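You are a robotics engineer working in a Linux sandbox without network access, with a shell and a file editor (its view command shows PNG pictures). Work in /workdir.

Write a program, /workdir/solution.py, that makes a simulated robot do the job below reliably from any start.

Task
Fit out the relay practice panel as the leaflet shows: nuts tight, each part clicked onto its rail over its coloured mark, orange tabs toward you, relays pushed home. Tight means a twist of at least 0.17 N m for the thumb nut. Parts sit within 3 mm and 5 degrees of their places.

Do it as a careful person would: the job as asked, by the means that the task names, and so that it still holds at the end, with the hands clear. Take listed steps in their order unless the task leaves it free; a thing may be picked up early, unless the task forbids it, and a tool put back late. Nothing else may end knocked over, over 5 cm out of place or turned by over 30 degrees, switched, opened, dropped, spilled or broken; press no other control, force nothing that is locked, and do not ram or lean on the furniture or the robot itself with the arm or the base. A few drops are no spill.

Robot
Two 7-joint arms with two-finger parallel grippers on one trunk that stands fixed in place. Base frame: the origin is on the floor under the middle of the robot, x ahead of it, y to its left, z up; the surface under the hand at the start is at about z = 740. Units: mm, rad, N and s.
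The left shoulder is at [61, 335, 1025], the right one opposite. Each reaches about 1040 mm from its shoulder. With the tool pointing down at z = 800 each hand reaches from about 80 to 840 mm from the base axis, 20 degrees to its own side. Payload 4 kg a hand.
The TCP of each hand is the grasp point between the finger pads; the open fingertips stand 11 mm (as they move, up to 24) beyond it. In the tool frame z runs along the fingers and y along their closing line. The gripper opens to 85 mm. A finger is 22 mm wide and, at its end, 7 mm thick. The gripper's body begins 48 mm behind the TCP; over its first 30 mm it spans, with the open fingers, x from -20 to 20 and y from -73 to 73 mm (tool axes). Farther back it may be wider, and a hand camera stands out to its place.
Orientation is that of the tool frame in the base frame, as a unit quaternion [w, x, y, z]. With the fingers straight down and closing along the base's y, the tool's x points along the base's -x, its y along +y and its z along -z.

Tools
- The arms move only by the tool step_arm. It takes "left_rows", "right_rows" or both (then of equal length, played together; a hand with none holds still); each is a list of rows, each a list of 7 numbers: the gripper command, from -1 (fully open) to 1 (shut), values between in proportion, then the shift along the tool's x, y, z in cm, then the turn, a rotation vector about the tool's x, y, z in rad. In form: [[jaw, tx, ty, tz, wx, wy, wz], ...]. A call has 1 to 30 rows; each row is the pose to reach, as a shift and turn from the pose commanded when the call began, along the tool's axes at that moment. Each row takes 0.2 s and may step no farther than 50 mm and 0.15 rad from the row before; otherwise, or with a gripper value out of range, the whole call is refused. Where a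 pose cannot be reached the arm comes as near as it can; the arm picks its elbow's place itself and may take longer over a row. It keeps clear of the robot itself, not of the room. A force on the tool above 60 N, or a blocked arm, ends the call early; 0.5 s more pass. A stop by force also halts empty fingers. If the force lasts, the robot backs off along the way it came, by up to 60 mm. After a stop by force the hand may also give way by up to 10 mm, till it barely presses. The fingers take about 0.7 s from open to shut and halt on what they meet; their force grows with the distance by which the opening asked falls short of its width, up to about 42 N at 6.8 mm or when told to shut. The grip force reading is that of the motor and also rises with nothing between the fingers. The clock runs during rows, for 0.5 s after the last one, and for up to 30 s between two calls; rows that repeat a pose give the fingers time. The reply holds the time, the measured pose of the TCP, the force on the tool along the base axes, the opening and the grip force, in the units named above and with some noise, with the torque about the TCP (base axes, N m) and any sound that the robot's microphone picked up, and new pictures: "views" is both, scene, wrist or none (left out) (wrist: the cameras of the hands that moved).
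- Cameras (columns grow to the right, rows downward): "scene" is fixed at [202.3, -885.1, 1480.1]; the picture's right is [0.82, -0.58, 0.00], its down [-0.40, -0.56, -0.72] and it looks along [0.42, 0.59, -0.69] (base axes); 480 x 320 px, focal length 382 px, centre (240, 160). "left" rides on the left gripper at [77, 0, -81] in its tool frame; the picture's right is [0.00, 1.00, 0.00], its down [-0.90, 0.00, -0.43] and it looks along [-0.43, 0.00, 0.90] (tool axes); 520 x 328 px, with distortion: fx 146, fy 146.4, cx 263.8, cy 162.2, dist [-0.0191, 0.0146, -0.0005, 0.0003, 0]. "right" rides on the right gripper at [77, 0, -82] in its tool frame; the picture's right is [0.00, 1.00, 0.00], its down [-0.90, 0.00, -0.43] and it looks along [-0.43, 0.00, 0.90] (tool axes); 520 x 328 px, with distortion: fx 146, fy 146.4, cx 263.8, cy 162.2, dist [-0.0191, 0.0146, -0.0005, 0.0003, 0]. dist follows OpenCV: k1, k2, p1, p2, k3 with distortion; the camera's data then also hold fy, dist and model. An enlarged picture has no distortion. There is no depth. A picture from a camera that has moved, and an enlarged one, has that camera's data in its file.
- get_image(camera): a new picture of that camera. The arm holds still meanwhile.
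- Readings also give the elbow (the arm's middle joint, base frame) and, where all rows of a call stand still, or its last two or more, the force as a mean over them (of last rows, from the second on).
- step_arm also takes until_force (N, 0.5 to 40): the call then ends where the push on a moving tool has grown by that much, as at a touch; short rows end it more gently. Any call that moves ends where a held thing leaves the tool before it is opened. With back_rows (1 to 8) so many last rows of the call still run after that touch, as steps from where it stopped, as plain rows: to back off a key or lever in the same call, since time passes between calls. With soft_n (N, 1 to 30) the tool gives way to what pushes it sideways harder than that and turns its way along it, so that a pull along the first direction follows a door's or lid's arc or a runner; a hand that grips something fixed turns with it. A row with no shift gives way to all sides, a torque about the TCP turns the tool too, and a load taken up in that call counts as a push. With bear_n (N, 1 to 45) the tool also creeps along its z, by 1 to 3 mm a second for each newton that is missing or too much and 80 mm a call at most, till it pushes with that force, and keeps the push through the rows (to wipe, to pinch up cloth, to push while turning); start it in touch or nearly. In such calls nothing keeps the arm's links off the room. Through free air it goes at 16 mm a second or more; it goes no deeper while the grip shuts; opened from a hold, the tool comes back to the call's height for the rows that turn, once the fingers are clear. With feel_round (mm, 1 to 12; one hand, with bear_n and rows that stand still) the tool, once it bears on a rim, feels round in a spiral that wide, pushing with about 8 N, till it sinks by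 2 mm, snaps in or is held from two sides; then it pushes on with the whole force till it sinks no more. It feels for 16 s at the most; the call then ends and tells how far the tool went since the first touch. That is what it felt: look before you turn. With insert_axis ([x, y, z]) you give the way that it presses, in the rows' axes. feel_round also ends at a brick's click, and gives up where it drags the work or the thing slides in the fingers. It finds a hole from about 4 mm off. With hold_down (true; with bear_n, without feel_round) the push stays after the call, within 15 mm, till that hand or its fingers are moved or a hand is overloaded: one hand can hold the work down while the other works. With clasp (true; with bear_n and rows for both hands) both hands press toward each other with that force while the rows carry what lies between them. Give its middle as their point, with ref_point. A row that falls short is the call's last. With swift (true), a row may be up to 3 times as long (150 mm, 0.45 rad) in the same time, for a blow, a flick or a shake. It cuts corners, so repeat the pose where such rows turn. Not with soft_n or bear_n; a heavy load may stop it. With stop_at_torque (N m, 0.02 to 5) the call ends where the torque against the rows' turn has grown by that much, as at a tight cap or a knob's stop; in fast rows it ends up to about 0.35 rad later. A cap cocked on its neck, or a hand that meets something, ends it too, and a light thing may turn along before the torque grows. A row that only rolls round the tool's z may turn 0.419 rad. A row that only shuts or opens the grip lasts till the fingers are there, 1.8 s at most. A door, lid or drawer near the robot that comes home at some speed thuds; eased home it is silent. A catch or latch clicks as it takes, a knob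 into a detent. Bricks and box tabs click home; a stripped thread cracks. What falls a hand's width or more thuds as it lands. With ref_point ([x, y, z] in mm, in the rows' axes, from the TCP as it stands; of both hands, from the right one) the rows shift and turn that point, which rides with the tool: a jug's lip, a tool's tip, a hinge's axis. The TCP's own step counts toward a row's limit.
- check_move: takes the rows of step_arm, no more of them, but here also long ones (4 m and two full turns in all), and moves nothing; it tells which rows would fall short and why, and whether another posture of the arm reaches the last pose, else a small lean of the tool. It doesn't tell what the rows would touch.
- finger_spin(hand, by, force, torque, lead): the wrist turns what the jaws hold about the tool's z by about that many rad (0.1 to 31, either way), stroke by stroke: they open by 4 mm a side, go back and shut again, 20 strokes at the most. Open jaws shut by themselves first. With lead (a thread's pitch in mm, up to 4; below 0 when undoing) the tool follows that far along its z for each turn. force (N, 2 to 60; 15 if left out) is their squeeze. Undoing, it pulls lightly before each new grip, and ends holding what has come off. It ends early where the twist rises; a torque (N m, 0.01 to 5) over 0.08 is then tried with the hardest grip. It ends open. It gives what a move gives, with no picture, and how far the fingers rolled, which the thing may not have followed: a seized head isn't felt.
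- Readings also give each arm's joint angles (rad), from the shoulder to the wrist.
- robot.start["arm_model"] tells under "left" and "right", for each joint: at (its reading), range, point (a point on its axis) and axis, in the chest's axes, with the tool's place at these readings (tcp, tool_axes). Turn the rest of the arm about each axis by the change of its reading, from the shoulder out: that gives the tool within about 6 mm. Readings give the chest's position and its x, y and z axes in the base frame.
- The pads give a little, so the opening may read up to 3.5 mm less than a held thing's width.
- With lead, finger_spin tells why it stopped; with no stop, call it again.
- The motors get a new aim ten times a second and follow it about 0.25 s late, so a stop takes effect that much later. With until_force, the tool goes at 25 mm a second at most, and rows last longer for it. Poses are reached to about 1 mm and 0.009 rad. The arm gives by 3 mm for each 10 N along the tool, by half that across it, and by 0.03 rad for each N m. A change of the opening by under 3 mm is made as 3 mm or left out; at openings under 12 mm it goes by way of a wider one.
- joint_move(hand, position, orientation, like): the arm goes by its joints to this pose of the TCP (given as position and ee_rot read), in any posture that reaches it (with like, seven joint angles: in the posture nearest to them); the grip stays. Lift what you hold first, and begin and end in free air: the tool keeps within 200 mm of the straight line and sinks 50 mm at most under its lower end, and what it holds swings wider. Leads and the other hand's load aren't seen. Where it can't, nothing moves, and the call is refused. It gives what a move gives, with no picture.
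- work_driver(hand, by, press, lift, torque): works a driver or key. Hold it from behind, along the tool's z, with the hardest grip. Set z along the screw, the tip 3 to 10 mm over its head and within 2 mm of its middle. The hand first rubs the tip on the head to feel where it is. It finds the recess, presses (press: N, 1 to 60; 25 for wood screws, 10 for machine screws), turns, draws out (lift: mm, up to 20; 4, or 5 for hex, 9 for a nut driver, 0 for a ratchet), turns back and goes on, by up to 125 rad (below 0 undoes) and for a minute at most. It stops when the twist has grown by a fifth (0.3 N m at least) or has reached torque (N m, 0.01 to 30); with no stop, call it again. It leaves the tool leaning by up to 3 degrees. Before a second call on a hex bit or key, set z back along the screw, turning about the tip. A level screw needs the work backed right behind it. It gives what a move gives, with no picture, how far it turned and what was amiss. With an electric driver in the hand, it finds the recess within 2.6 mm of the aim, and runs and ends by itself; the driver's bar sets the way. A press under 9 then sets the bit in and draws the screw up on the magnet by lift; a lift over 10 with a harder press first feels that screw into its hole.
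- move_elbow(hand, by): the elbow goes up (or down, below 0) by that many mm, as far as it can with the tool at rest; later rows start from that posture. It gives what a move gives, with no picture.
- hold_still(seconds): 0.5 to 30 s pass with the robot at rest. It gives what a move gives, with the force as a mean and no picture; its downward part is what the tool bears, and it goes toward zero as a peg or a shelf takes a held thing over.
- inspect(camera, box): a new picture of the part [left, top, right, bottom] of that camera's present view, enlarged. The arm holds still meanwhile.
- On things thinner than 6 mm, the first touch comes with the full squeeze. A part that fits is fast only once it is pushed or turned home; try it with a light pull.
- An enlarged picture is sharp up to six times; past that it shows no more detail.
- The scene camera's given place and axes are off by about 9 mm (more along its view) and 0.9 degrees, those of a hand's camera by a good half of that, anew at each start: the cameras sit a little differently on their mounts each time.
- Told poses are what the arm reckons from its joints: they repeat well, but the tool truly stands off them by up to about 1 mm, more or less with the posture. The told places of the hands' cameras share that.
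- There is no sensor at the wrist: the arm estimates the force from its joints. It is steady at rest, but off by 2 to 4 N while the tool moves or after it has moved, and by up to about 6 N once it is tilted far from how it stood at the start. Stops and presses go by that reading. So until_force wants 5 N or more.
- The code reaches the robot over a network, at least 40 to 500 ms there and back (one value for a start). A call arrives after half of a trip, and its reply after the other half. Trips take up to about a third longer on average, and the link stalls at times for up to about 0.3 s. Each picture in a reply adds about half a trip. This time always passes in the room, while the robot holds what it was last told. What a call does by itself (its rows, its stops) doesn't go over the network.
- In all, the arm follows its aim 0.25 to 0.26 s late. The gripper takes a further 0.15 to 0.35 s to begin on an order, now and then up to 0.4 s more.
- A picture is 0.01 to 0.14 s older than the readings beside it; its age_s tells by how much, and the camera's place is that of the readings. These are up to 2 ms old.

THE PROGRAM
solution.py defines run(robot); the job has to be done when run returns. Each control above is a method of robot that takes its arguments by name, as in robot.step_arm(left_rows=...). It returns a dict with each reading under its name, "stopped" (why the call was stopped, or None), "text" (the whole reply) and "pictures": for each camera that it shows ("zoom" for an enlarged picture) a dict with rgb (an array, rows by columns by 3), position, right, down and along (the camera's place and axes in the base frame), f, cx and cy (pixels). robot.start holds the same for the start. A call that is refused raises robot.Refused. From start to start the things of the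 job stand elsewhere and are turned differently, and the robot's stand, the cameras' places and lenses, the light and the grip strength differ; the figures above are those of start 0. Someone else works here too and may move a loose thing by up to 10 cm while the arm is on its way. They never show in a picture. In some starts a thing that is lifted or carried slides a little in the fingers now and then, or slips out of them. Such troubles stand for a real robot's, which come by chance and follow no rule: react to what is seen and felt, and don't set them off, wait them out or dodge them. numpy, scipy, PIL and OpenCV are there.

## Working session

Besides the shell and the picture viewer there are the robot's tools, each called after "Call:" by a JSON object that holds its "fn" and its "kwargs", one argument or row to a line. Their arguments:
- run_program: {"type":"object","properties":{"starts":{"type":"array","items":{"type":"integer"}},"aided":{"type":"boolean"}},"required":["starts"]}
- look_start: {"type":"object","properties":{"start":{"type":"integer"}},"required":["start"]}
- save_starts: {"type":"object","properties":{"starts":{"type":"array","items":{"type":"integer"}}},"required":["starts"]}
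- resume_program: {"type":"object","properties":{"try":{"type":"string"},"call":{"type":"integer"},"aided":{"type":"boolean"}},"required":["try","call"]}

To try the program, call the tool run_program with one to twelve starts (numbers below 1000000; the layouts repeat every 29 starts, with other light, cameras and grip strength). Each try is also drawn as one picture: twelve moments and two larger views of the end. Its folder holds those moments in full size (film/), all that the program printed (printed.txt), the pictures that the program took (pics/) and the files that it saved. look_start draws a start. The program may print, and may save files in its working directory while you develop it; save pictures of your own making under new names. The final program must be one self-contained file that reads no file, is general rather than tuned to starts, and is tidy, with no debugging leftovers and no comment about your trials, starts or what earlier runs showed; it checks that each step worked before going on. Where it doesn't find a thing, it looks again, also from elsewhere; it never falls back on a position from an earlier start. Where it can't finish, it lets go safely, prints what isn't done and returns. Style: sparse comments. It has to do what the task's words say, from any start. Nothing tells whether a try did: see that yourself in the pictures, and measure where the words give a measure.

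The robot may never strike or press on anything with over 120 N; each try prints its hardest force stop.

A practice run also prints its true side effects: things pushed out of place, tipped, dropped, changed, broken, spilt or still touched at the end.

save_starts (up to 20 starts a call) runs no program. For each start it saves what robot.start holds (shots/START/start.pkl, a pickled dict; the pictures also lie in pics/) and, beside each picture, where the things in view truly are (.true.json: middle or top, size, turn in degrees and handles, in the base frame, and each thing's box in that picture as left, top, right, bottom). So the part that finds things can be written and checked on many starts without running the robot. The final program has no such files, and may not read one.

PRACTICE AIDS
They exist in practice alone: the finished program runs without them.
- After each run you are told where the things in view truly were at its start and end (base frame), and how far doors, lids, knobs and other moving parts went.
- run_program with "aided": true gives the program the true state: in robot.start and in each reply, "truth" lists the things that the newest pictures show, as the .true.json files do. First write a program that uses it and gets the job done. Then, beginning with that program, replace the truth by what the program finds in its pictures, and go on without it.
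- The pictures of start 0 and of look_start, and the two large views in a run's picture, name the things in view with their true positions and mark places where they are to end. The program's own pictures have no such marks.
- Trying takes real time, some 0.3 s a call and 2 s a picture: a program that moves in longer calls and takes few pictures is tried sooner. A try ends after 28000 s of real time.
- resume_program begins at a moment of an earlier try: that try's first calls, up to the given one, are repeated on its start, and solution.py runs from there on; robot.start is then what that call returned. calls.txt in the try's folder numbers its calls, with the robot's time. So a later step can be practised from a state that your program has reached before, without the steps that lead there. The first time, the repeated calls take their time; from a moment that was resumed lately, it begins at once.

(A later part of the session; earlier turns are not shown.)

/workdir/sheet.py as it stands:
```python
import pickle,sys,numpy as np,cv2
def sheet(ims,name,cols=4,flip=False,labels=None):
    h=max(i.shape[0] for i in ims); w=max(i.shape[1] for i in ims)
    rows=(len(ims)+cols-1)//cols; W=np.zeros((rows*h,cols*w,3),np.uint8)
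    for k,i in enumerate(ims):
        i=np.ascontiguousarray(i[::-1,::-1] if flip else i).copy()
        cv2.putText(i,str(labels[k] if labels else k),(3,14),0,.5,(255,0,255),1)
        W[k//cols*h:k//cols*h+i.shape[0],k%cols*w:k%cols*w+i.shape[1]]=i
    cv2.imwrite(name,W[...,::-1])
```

View /workdir/v/a.png

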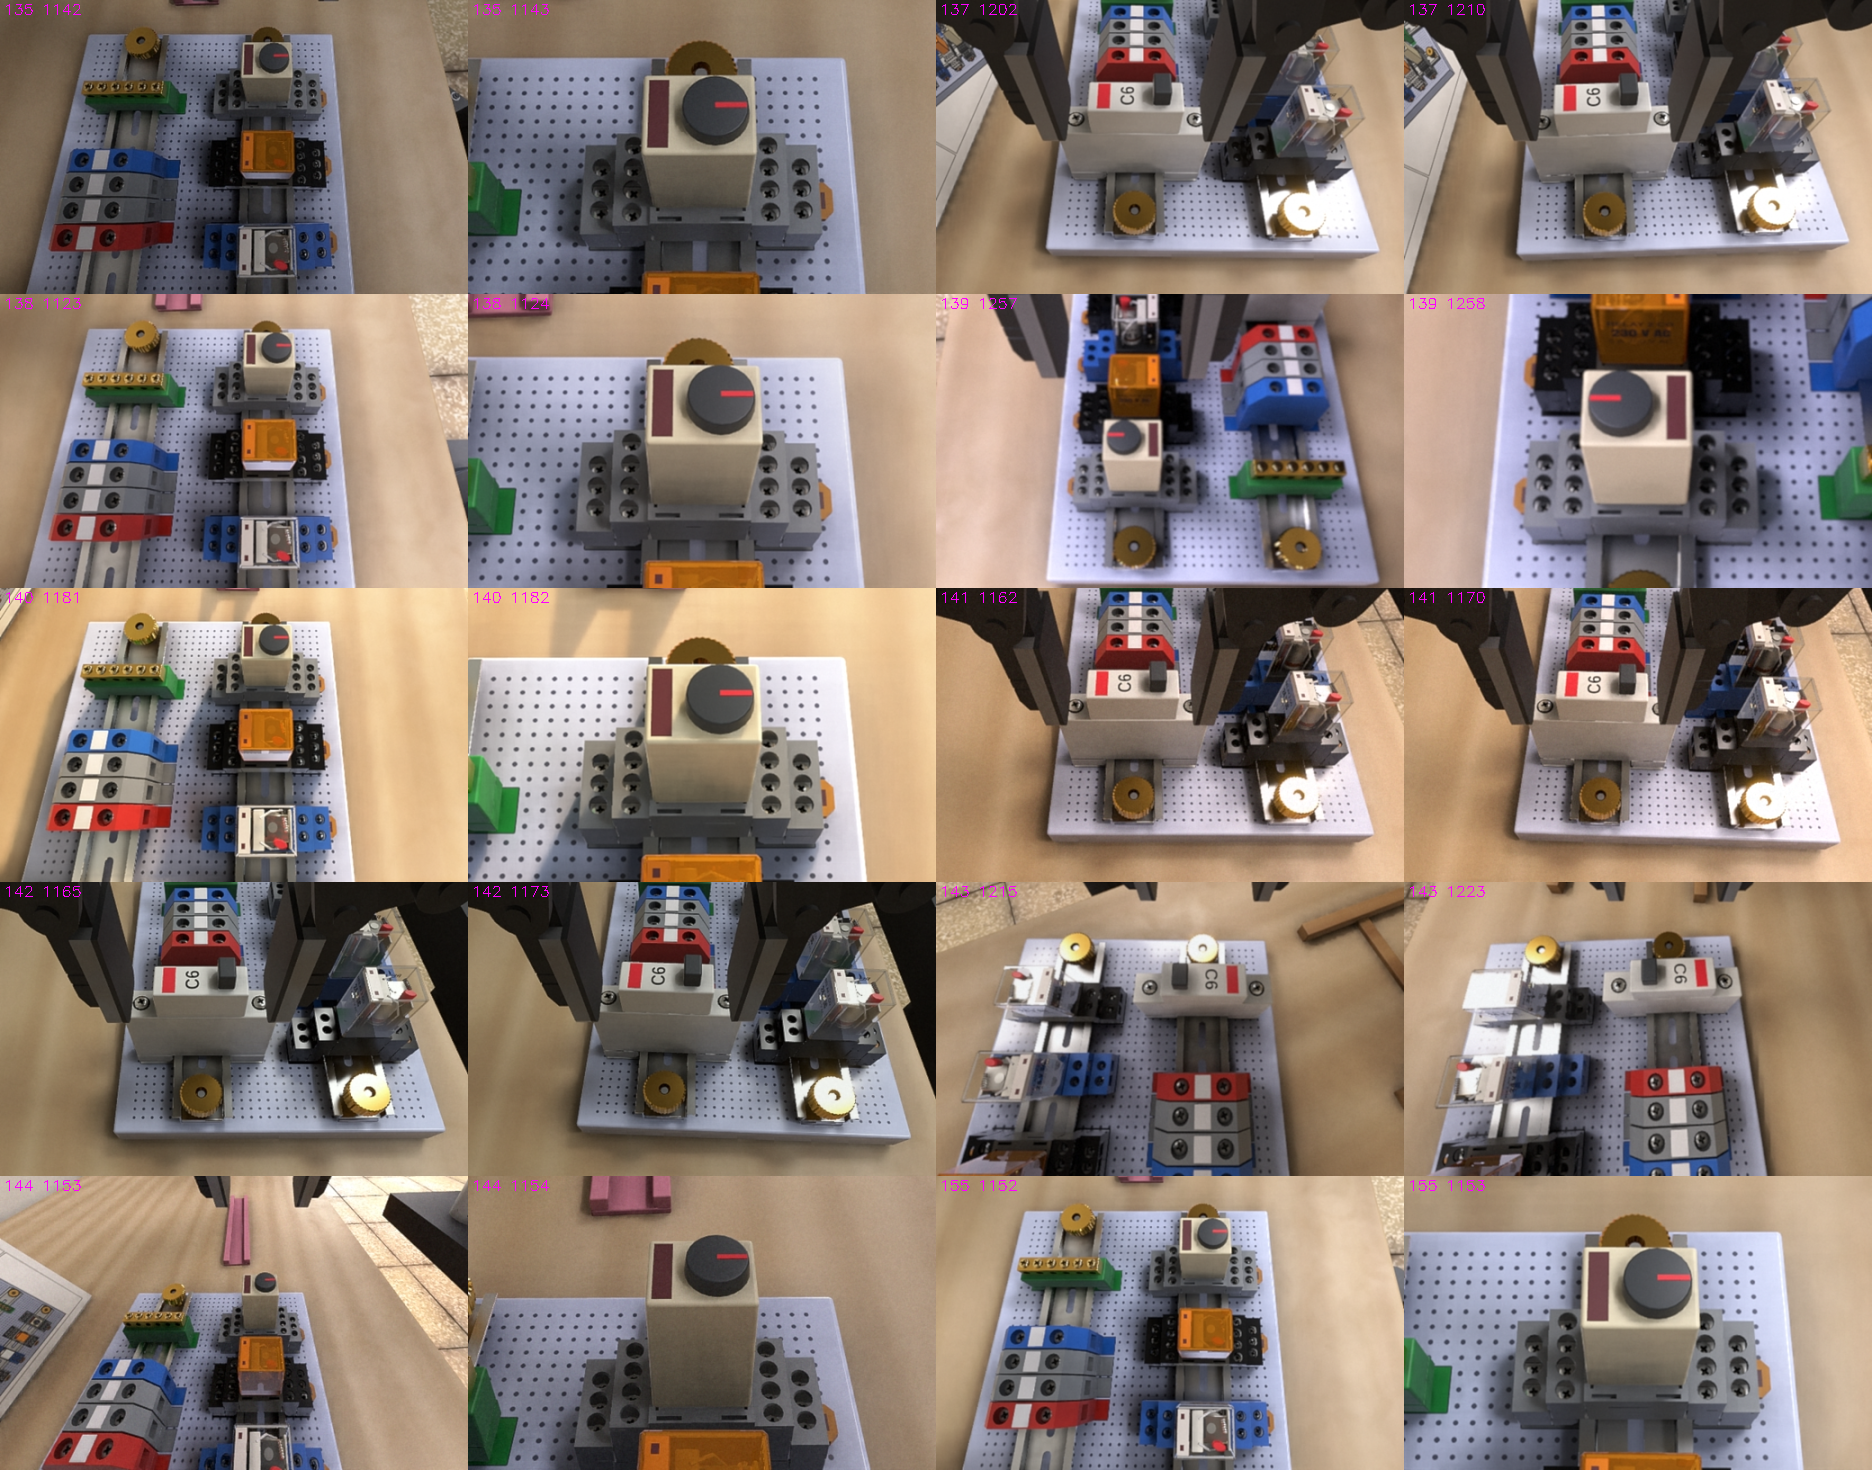

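```bash
cd /workdir && export OMP_NUM_THREADS=1 && cat > s3.py <<'E'
import glob,os,cv2,json,re,numpy as np
from sheet import sheet
num=lambda f:int(os.path.basename(f).split('_')[0])
ims=[];lab=[]
def add(d,f): ims.append(cv2.resize(cv2.imread(f)[...,::-1],None,fx=.7,fy=.7,interpolation=cv2.INTER_AREA)); lab.append(f'{d} {num(f)}')
for d in (141,143,139):
    r=f'runs/054_start{d}'; fs=sorted(glob.glob(r+'/pics/*_zoom.png'),key=num)
    s=''.join(l.split()[-1][0] for l in open(r+'/calls.txt') if l[0].isdigit()); k=s.rindex('f')
    ms=list(re.finditer(r'(?<=ssii)(s{7,})',s[k:]))
    if d!=139:
        j=s[:k+ms[-1].end()].count('i')
        for f in fs[j:j+2]: add(d,f)
    else:
        print([(k+m.start(),len(m.group(1))) for m in ms])
        g=int(np.argmin(np.diff([m.start() for m in ms]))); j=s[:k+ms[g].start()].count('i'); print(g,s[k+ms[g].start():k+ms[g+1].end()+4])
        for f in fs[j-1:j+5]: add(d,f)
for n in (802,804,813,817,819): add(143,f'runs/054_start143/pics/{n}_zoom.png')
sheet(ims,'v/a.png',cols=5,flip=True,labels=lab)
E
python3 s3.py; for d in runs/054_start*; do cmp $d/solution.py solution.py; done; cmp solution.py solution_v13_clean.py.bak && echo "final = tested"; grep -n "#" solution.py | cut -c1-150
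```

```text
[(523, 12), (570, 11), (616, 11), (681, 9), (741, 12), (788, 13), (838, 9), (883, 10), (914, 10), (945, 9), (998, 11), (1046, 14), (1095, 12), (1143, 12), (1181, 13)]
7 ssssssssssiisisisisssssisiissiissssssssssiisi
final = tested
28:# ---------------------------------------------------------------- geometry
104:# ---------------------------------------------------------------- shapes
278:# x, y, half width and half length of the coloured marks
324:# ---------------------------------------------------------------- pictures
652:        # The holes repeat, and so do the rails' edges: the other edges and the outer holes tell which hole is which.
677:# ---------------------------------------------------------------- arms
896:# ---------------------------------------------------------------- kinds of parts
942:    end_to_end = slab(3, 3, -PIN_LENGTH, shape.corners[:, 2].max())  # slim, so that a pad covers several pins
1124:# ---------------------------------------------------------------- finding things
1290:            # A nut's plain top suits a picture of its underside nearly as well.
1377:# ---------------------------------------------------------------- the bench: looking and getting about
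1390:        self.yaws = collections.deque((0.5, 1.3, -0.3))  # rotated to look from another side after a vain search
1392:        self.fitted = []  # poses in the plate's frame
1641:# ---------------------------------------------------------------- planning
1643:Hold = collections.namedtuple("Hold", "cost arm grip frame room")  # frame: the pose of the part
1644:HAND_OVER, SET_ASIDE = 3.0, 12.0  # costs, on the scale of the grips' costs
1837:# ---------------------------------------------------------------- handling parts
1968:        # Unless the part has plainly slid, the earlier pictures of this grip have a say too.
2024:# ---------------------------------------------------------------- doing the job
2027:THREAD = 5.8  # how far a nut runs down its stud
2028:FACING = -PI / 2  # the plate's heading with the orange tabs toward the robot
2068:        # A terminal block comes down a little apart from its neighbour.
2082:        # What the camera tells worst is how far the part is from it, so further tries vary that.
2103:                # A relay whose pins have begun to bite takes the light plate up with it.
2203:        # A nut that is snug gets a short turn only, as the loose plate might turn along.
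```

View /workdir/v/a.png

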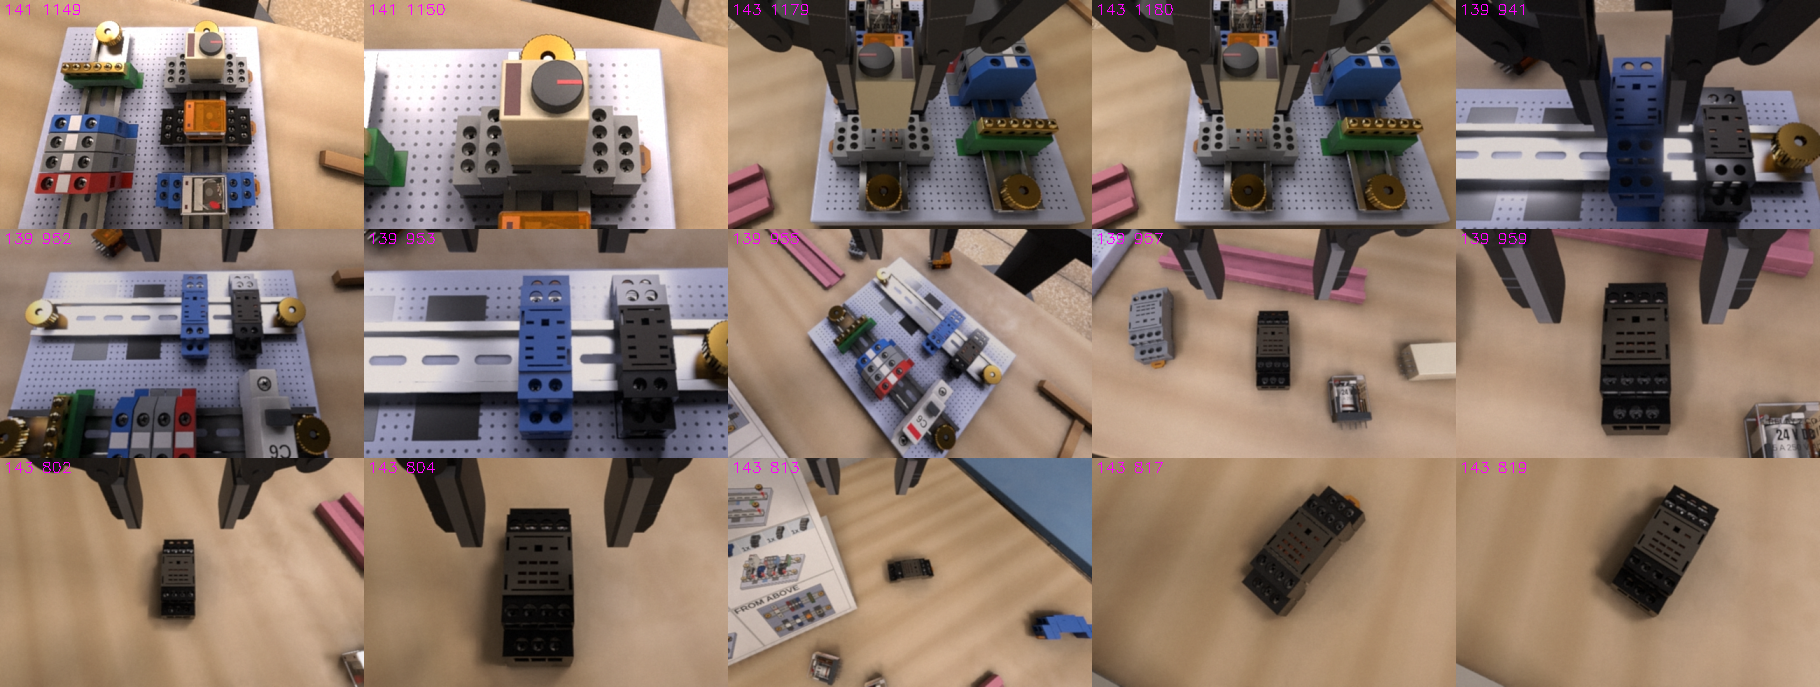

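```bash
cd /workdir && export OMP_NUM_THREADS=1 && cat > s4.py <<'E'
import glob,os,cv2,json,re,numpy as np
from sheet import sheet
num=lambda f:int(os.path.basename(f).split('_')[0])
ims=[];lab=[]
def add(d,f): ims.append(cv2.resize(cv2.imread(f)[...,::-1],None,fx=.5,fy=.5,interpolation=cv2.INTER_AREA)); lab.append(f'{d} {num(f)}')
for d,a,b in ((143,1166,1198),(139,1095,1260)):
    r=f'runs/054_start{d}'
    for f in sorted(glob.glob(r+'/pics/*_zoom.png'),key=num):
        if a<=num(f)<=b and (d==143 or num(f)>1150): add(d,f)
sheet(ims,'v/a.png',cols=7,flip=True,labels=lab)
for r in sorted(glob.glob('runs/054_start*')):
    s=''.join(l.split()[-1][0] for l in open(r+'/calls.txt') if l[0].isdigit())
    print(r[-3:],[(m.start(),m.group(0)) for m in re.finditer(r'iis{4,}iis{4,}',s)])
E
python3 s4.py
```

```text
135 [(225, 'iissssiissss')]
137 [(285, 'iissssiissss')]
138 []
139 []
140 []
141 []
142 []
143 []
144 []
155 []
```

View /workdir/v/a.png

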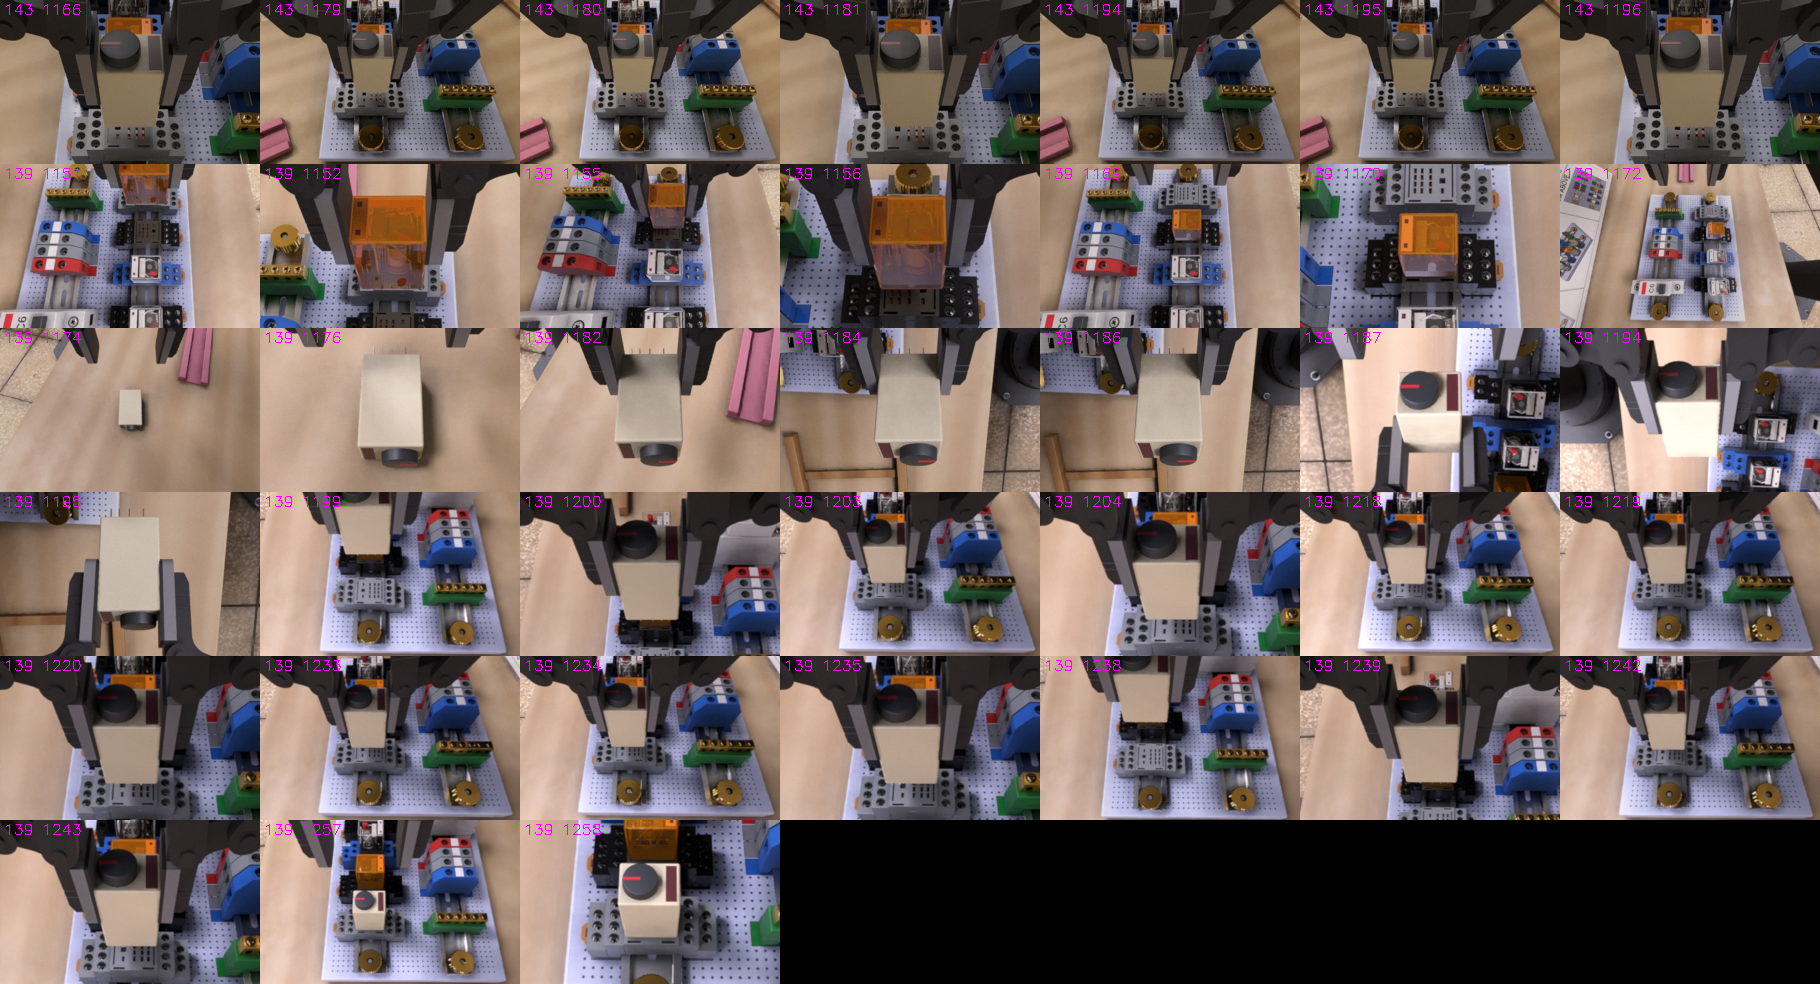

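```bash
cd /workdir && export OMP_NUM_THREADS=1 && cat > s5.py <<'E'
import glob,os,cv2,json,re,numpy as np
from sheet import sheet
num=lambda f:int(os.path.basename(f).split('_')[0])
ims=[];lab=[]
def add(d,f): ims.append(cv2.resize(cv2.imread(f)[...,::-1],None,fx=.8,fy=.8,interpolation=cv2.INTER_AREA)); lab.append(f'{d} {num(f)}')
for r in sorted(glob.glob('runs/054_start*')):
    s=''.join(l.split()[-1][0] for l in open(r+'/calls.txt') if l[0].isdigit()); fs=sorted(glob.glob(r+'/pics/*_zoom.png'),key=num)
    print(r[-3:],[(m.start(),len(m.group(0))) for m in re.finditer(r'iiis{4,}',s) if m.start()>200], 'spins',s.count('f'))
    if r[-3:] in('137','142','143'):
        m=list(re.finditer(r'iis{9,}ii',s))[-1]; j=s[:m.end()].count('i')
        m=list(re.finditer(r's{9,}ii',s))[-1]; j=s[:m.end()].count('i')
        add(r[-3:],fs[j-2]); add(r[-3:],fs[j-1])
sheet(ims,'v/a.png',cols=4,flip=True,labels=lab)
E
python3 s5.py
```

```text
135 [] spins 16
137 [] spins 18
138 [] spins 16
139 [(1155, 15)] spins 17
140 [] spins 16
141 [] spins 17
142 [] spins 16
143 [(1121, 15), (1136, 18)] spins 18
144 [] spins 16
155 [] spins 16
```

View /workdir/v/a.png

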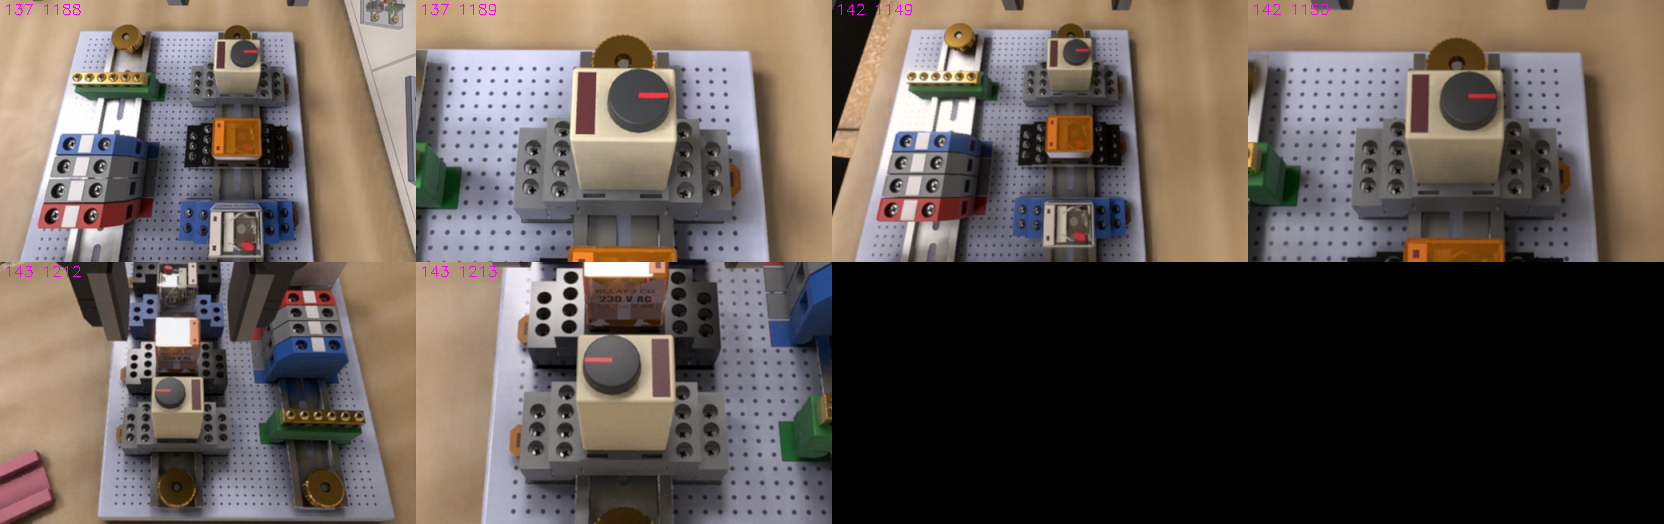

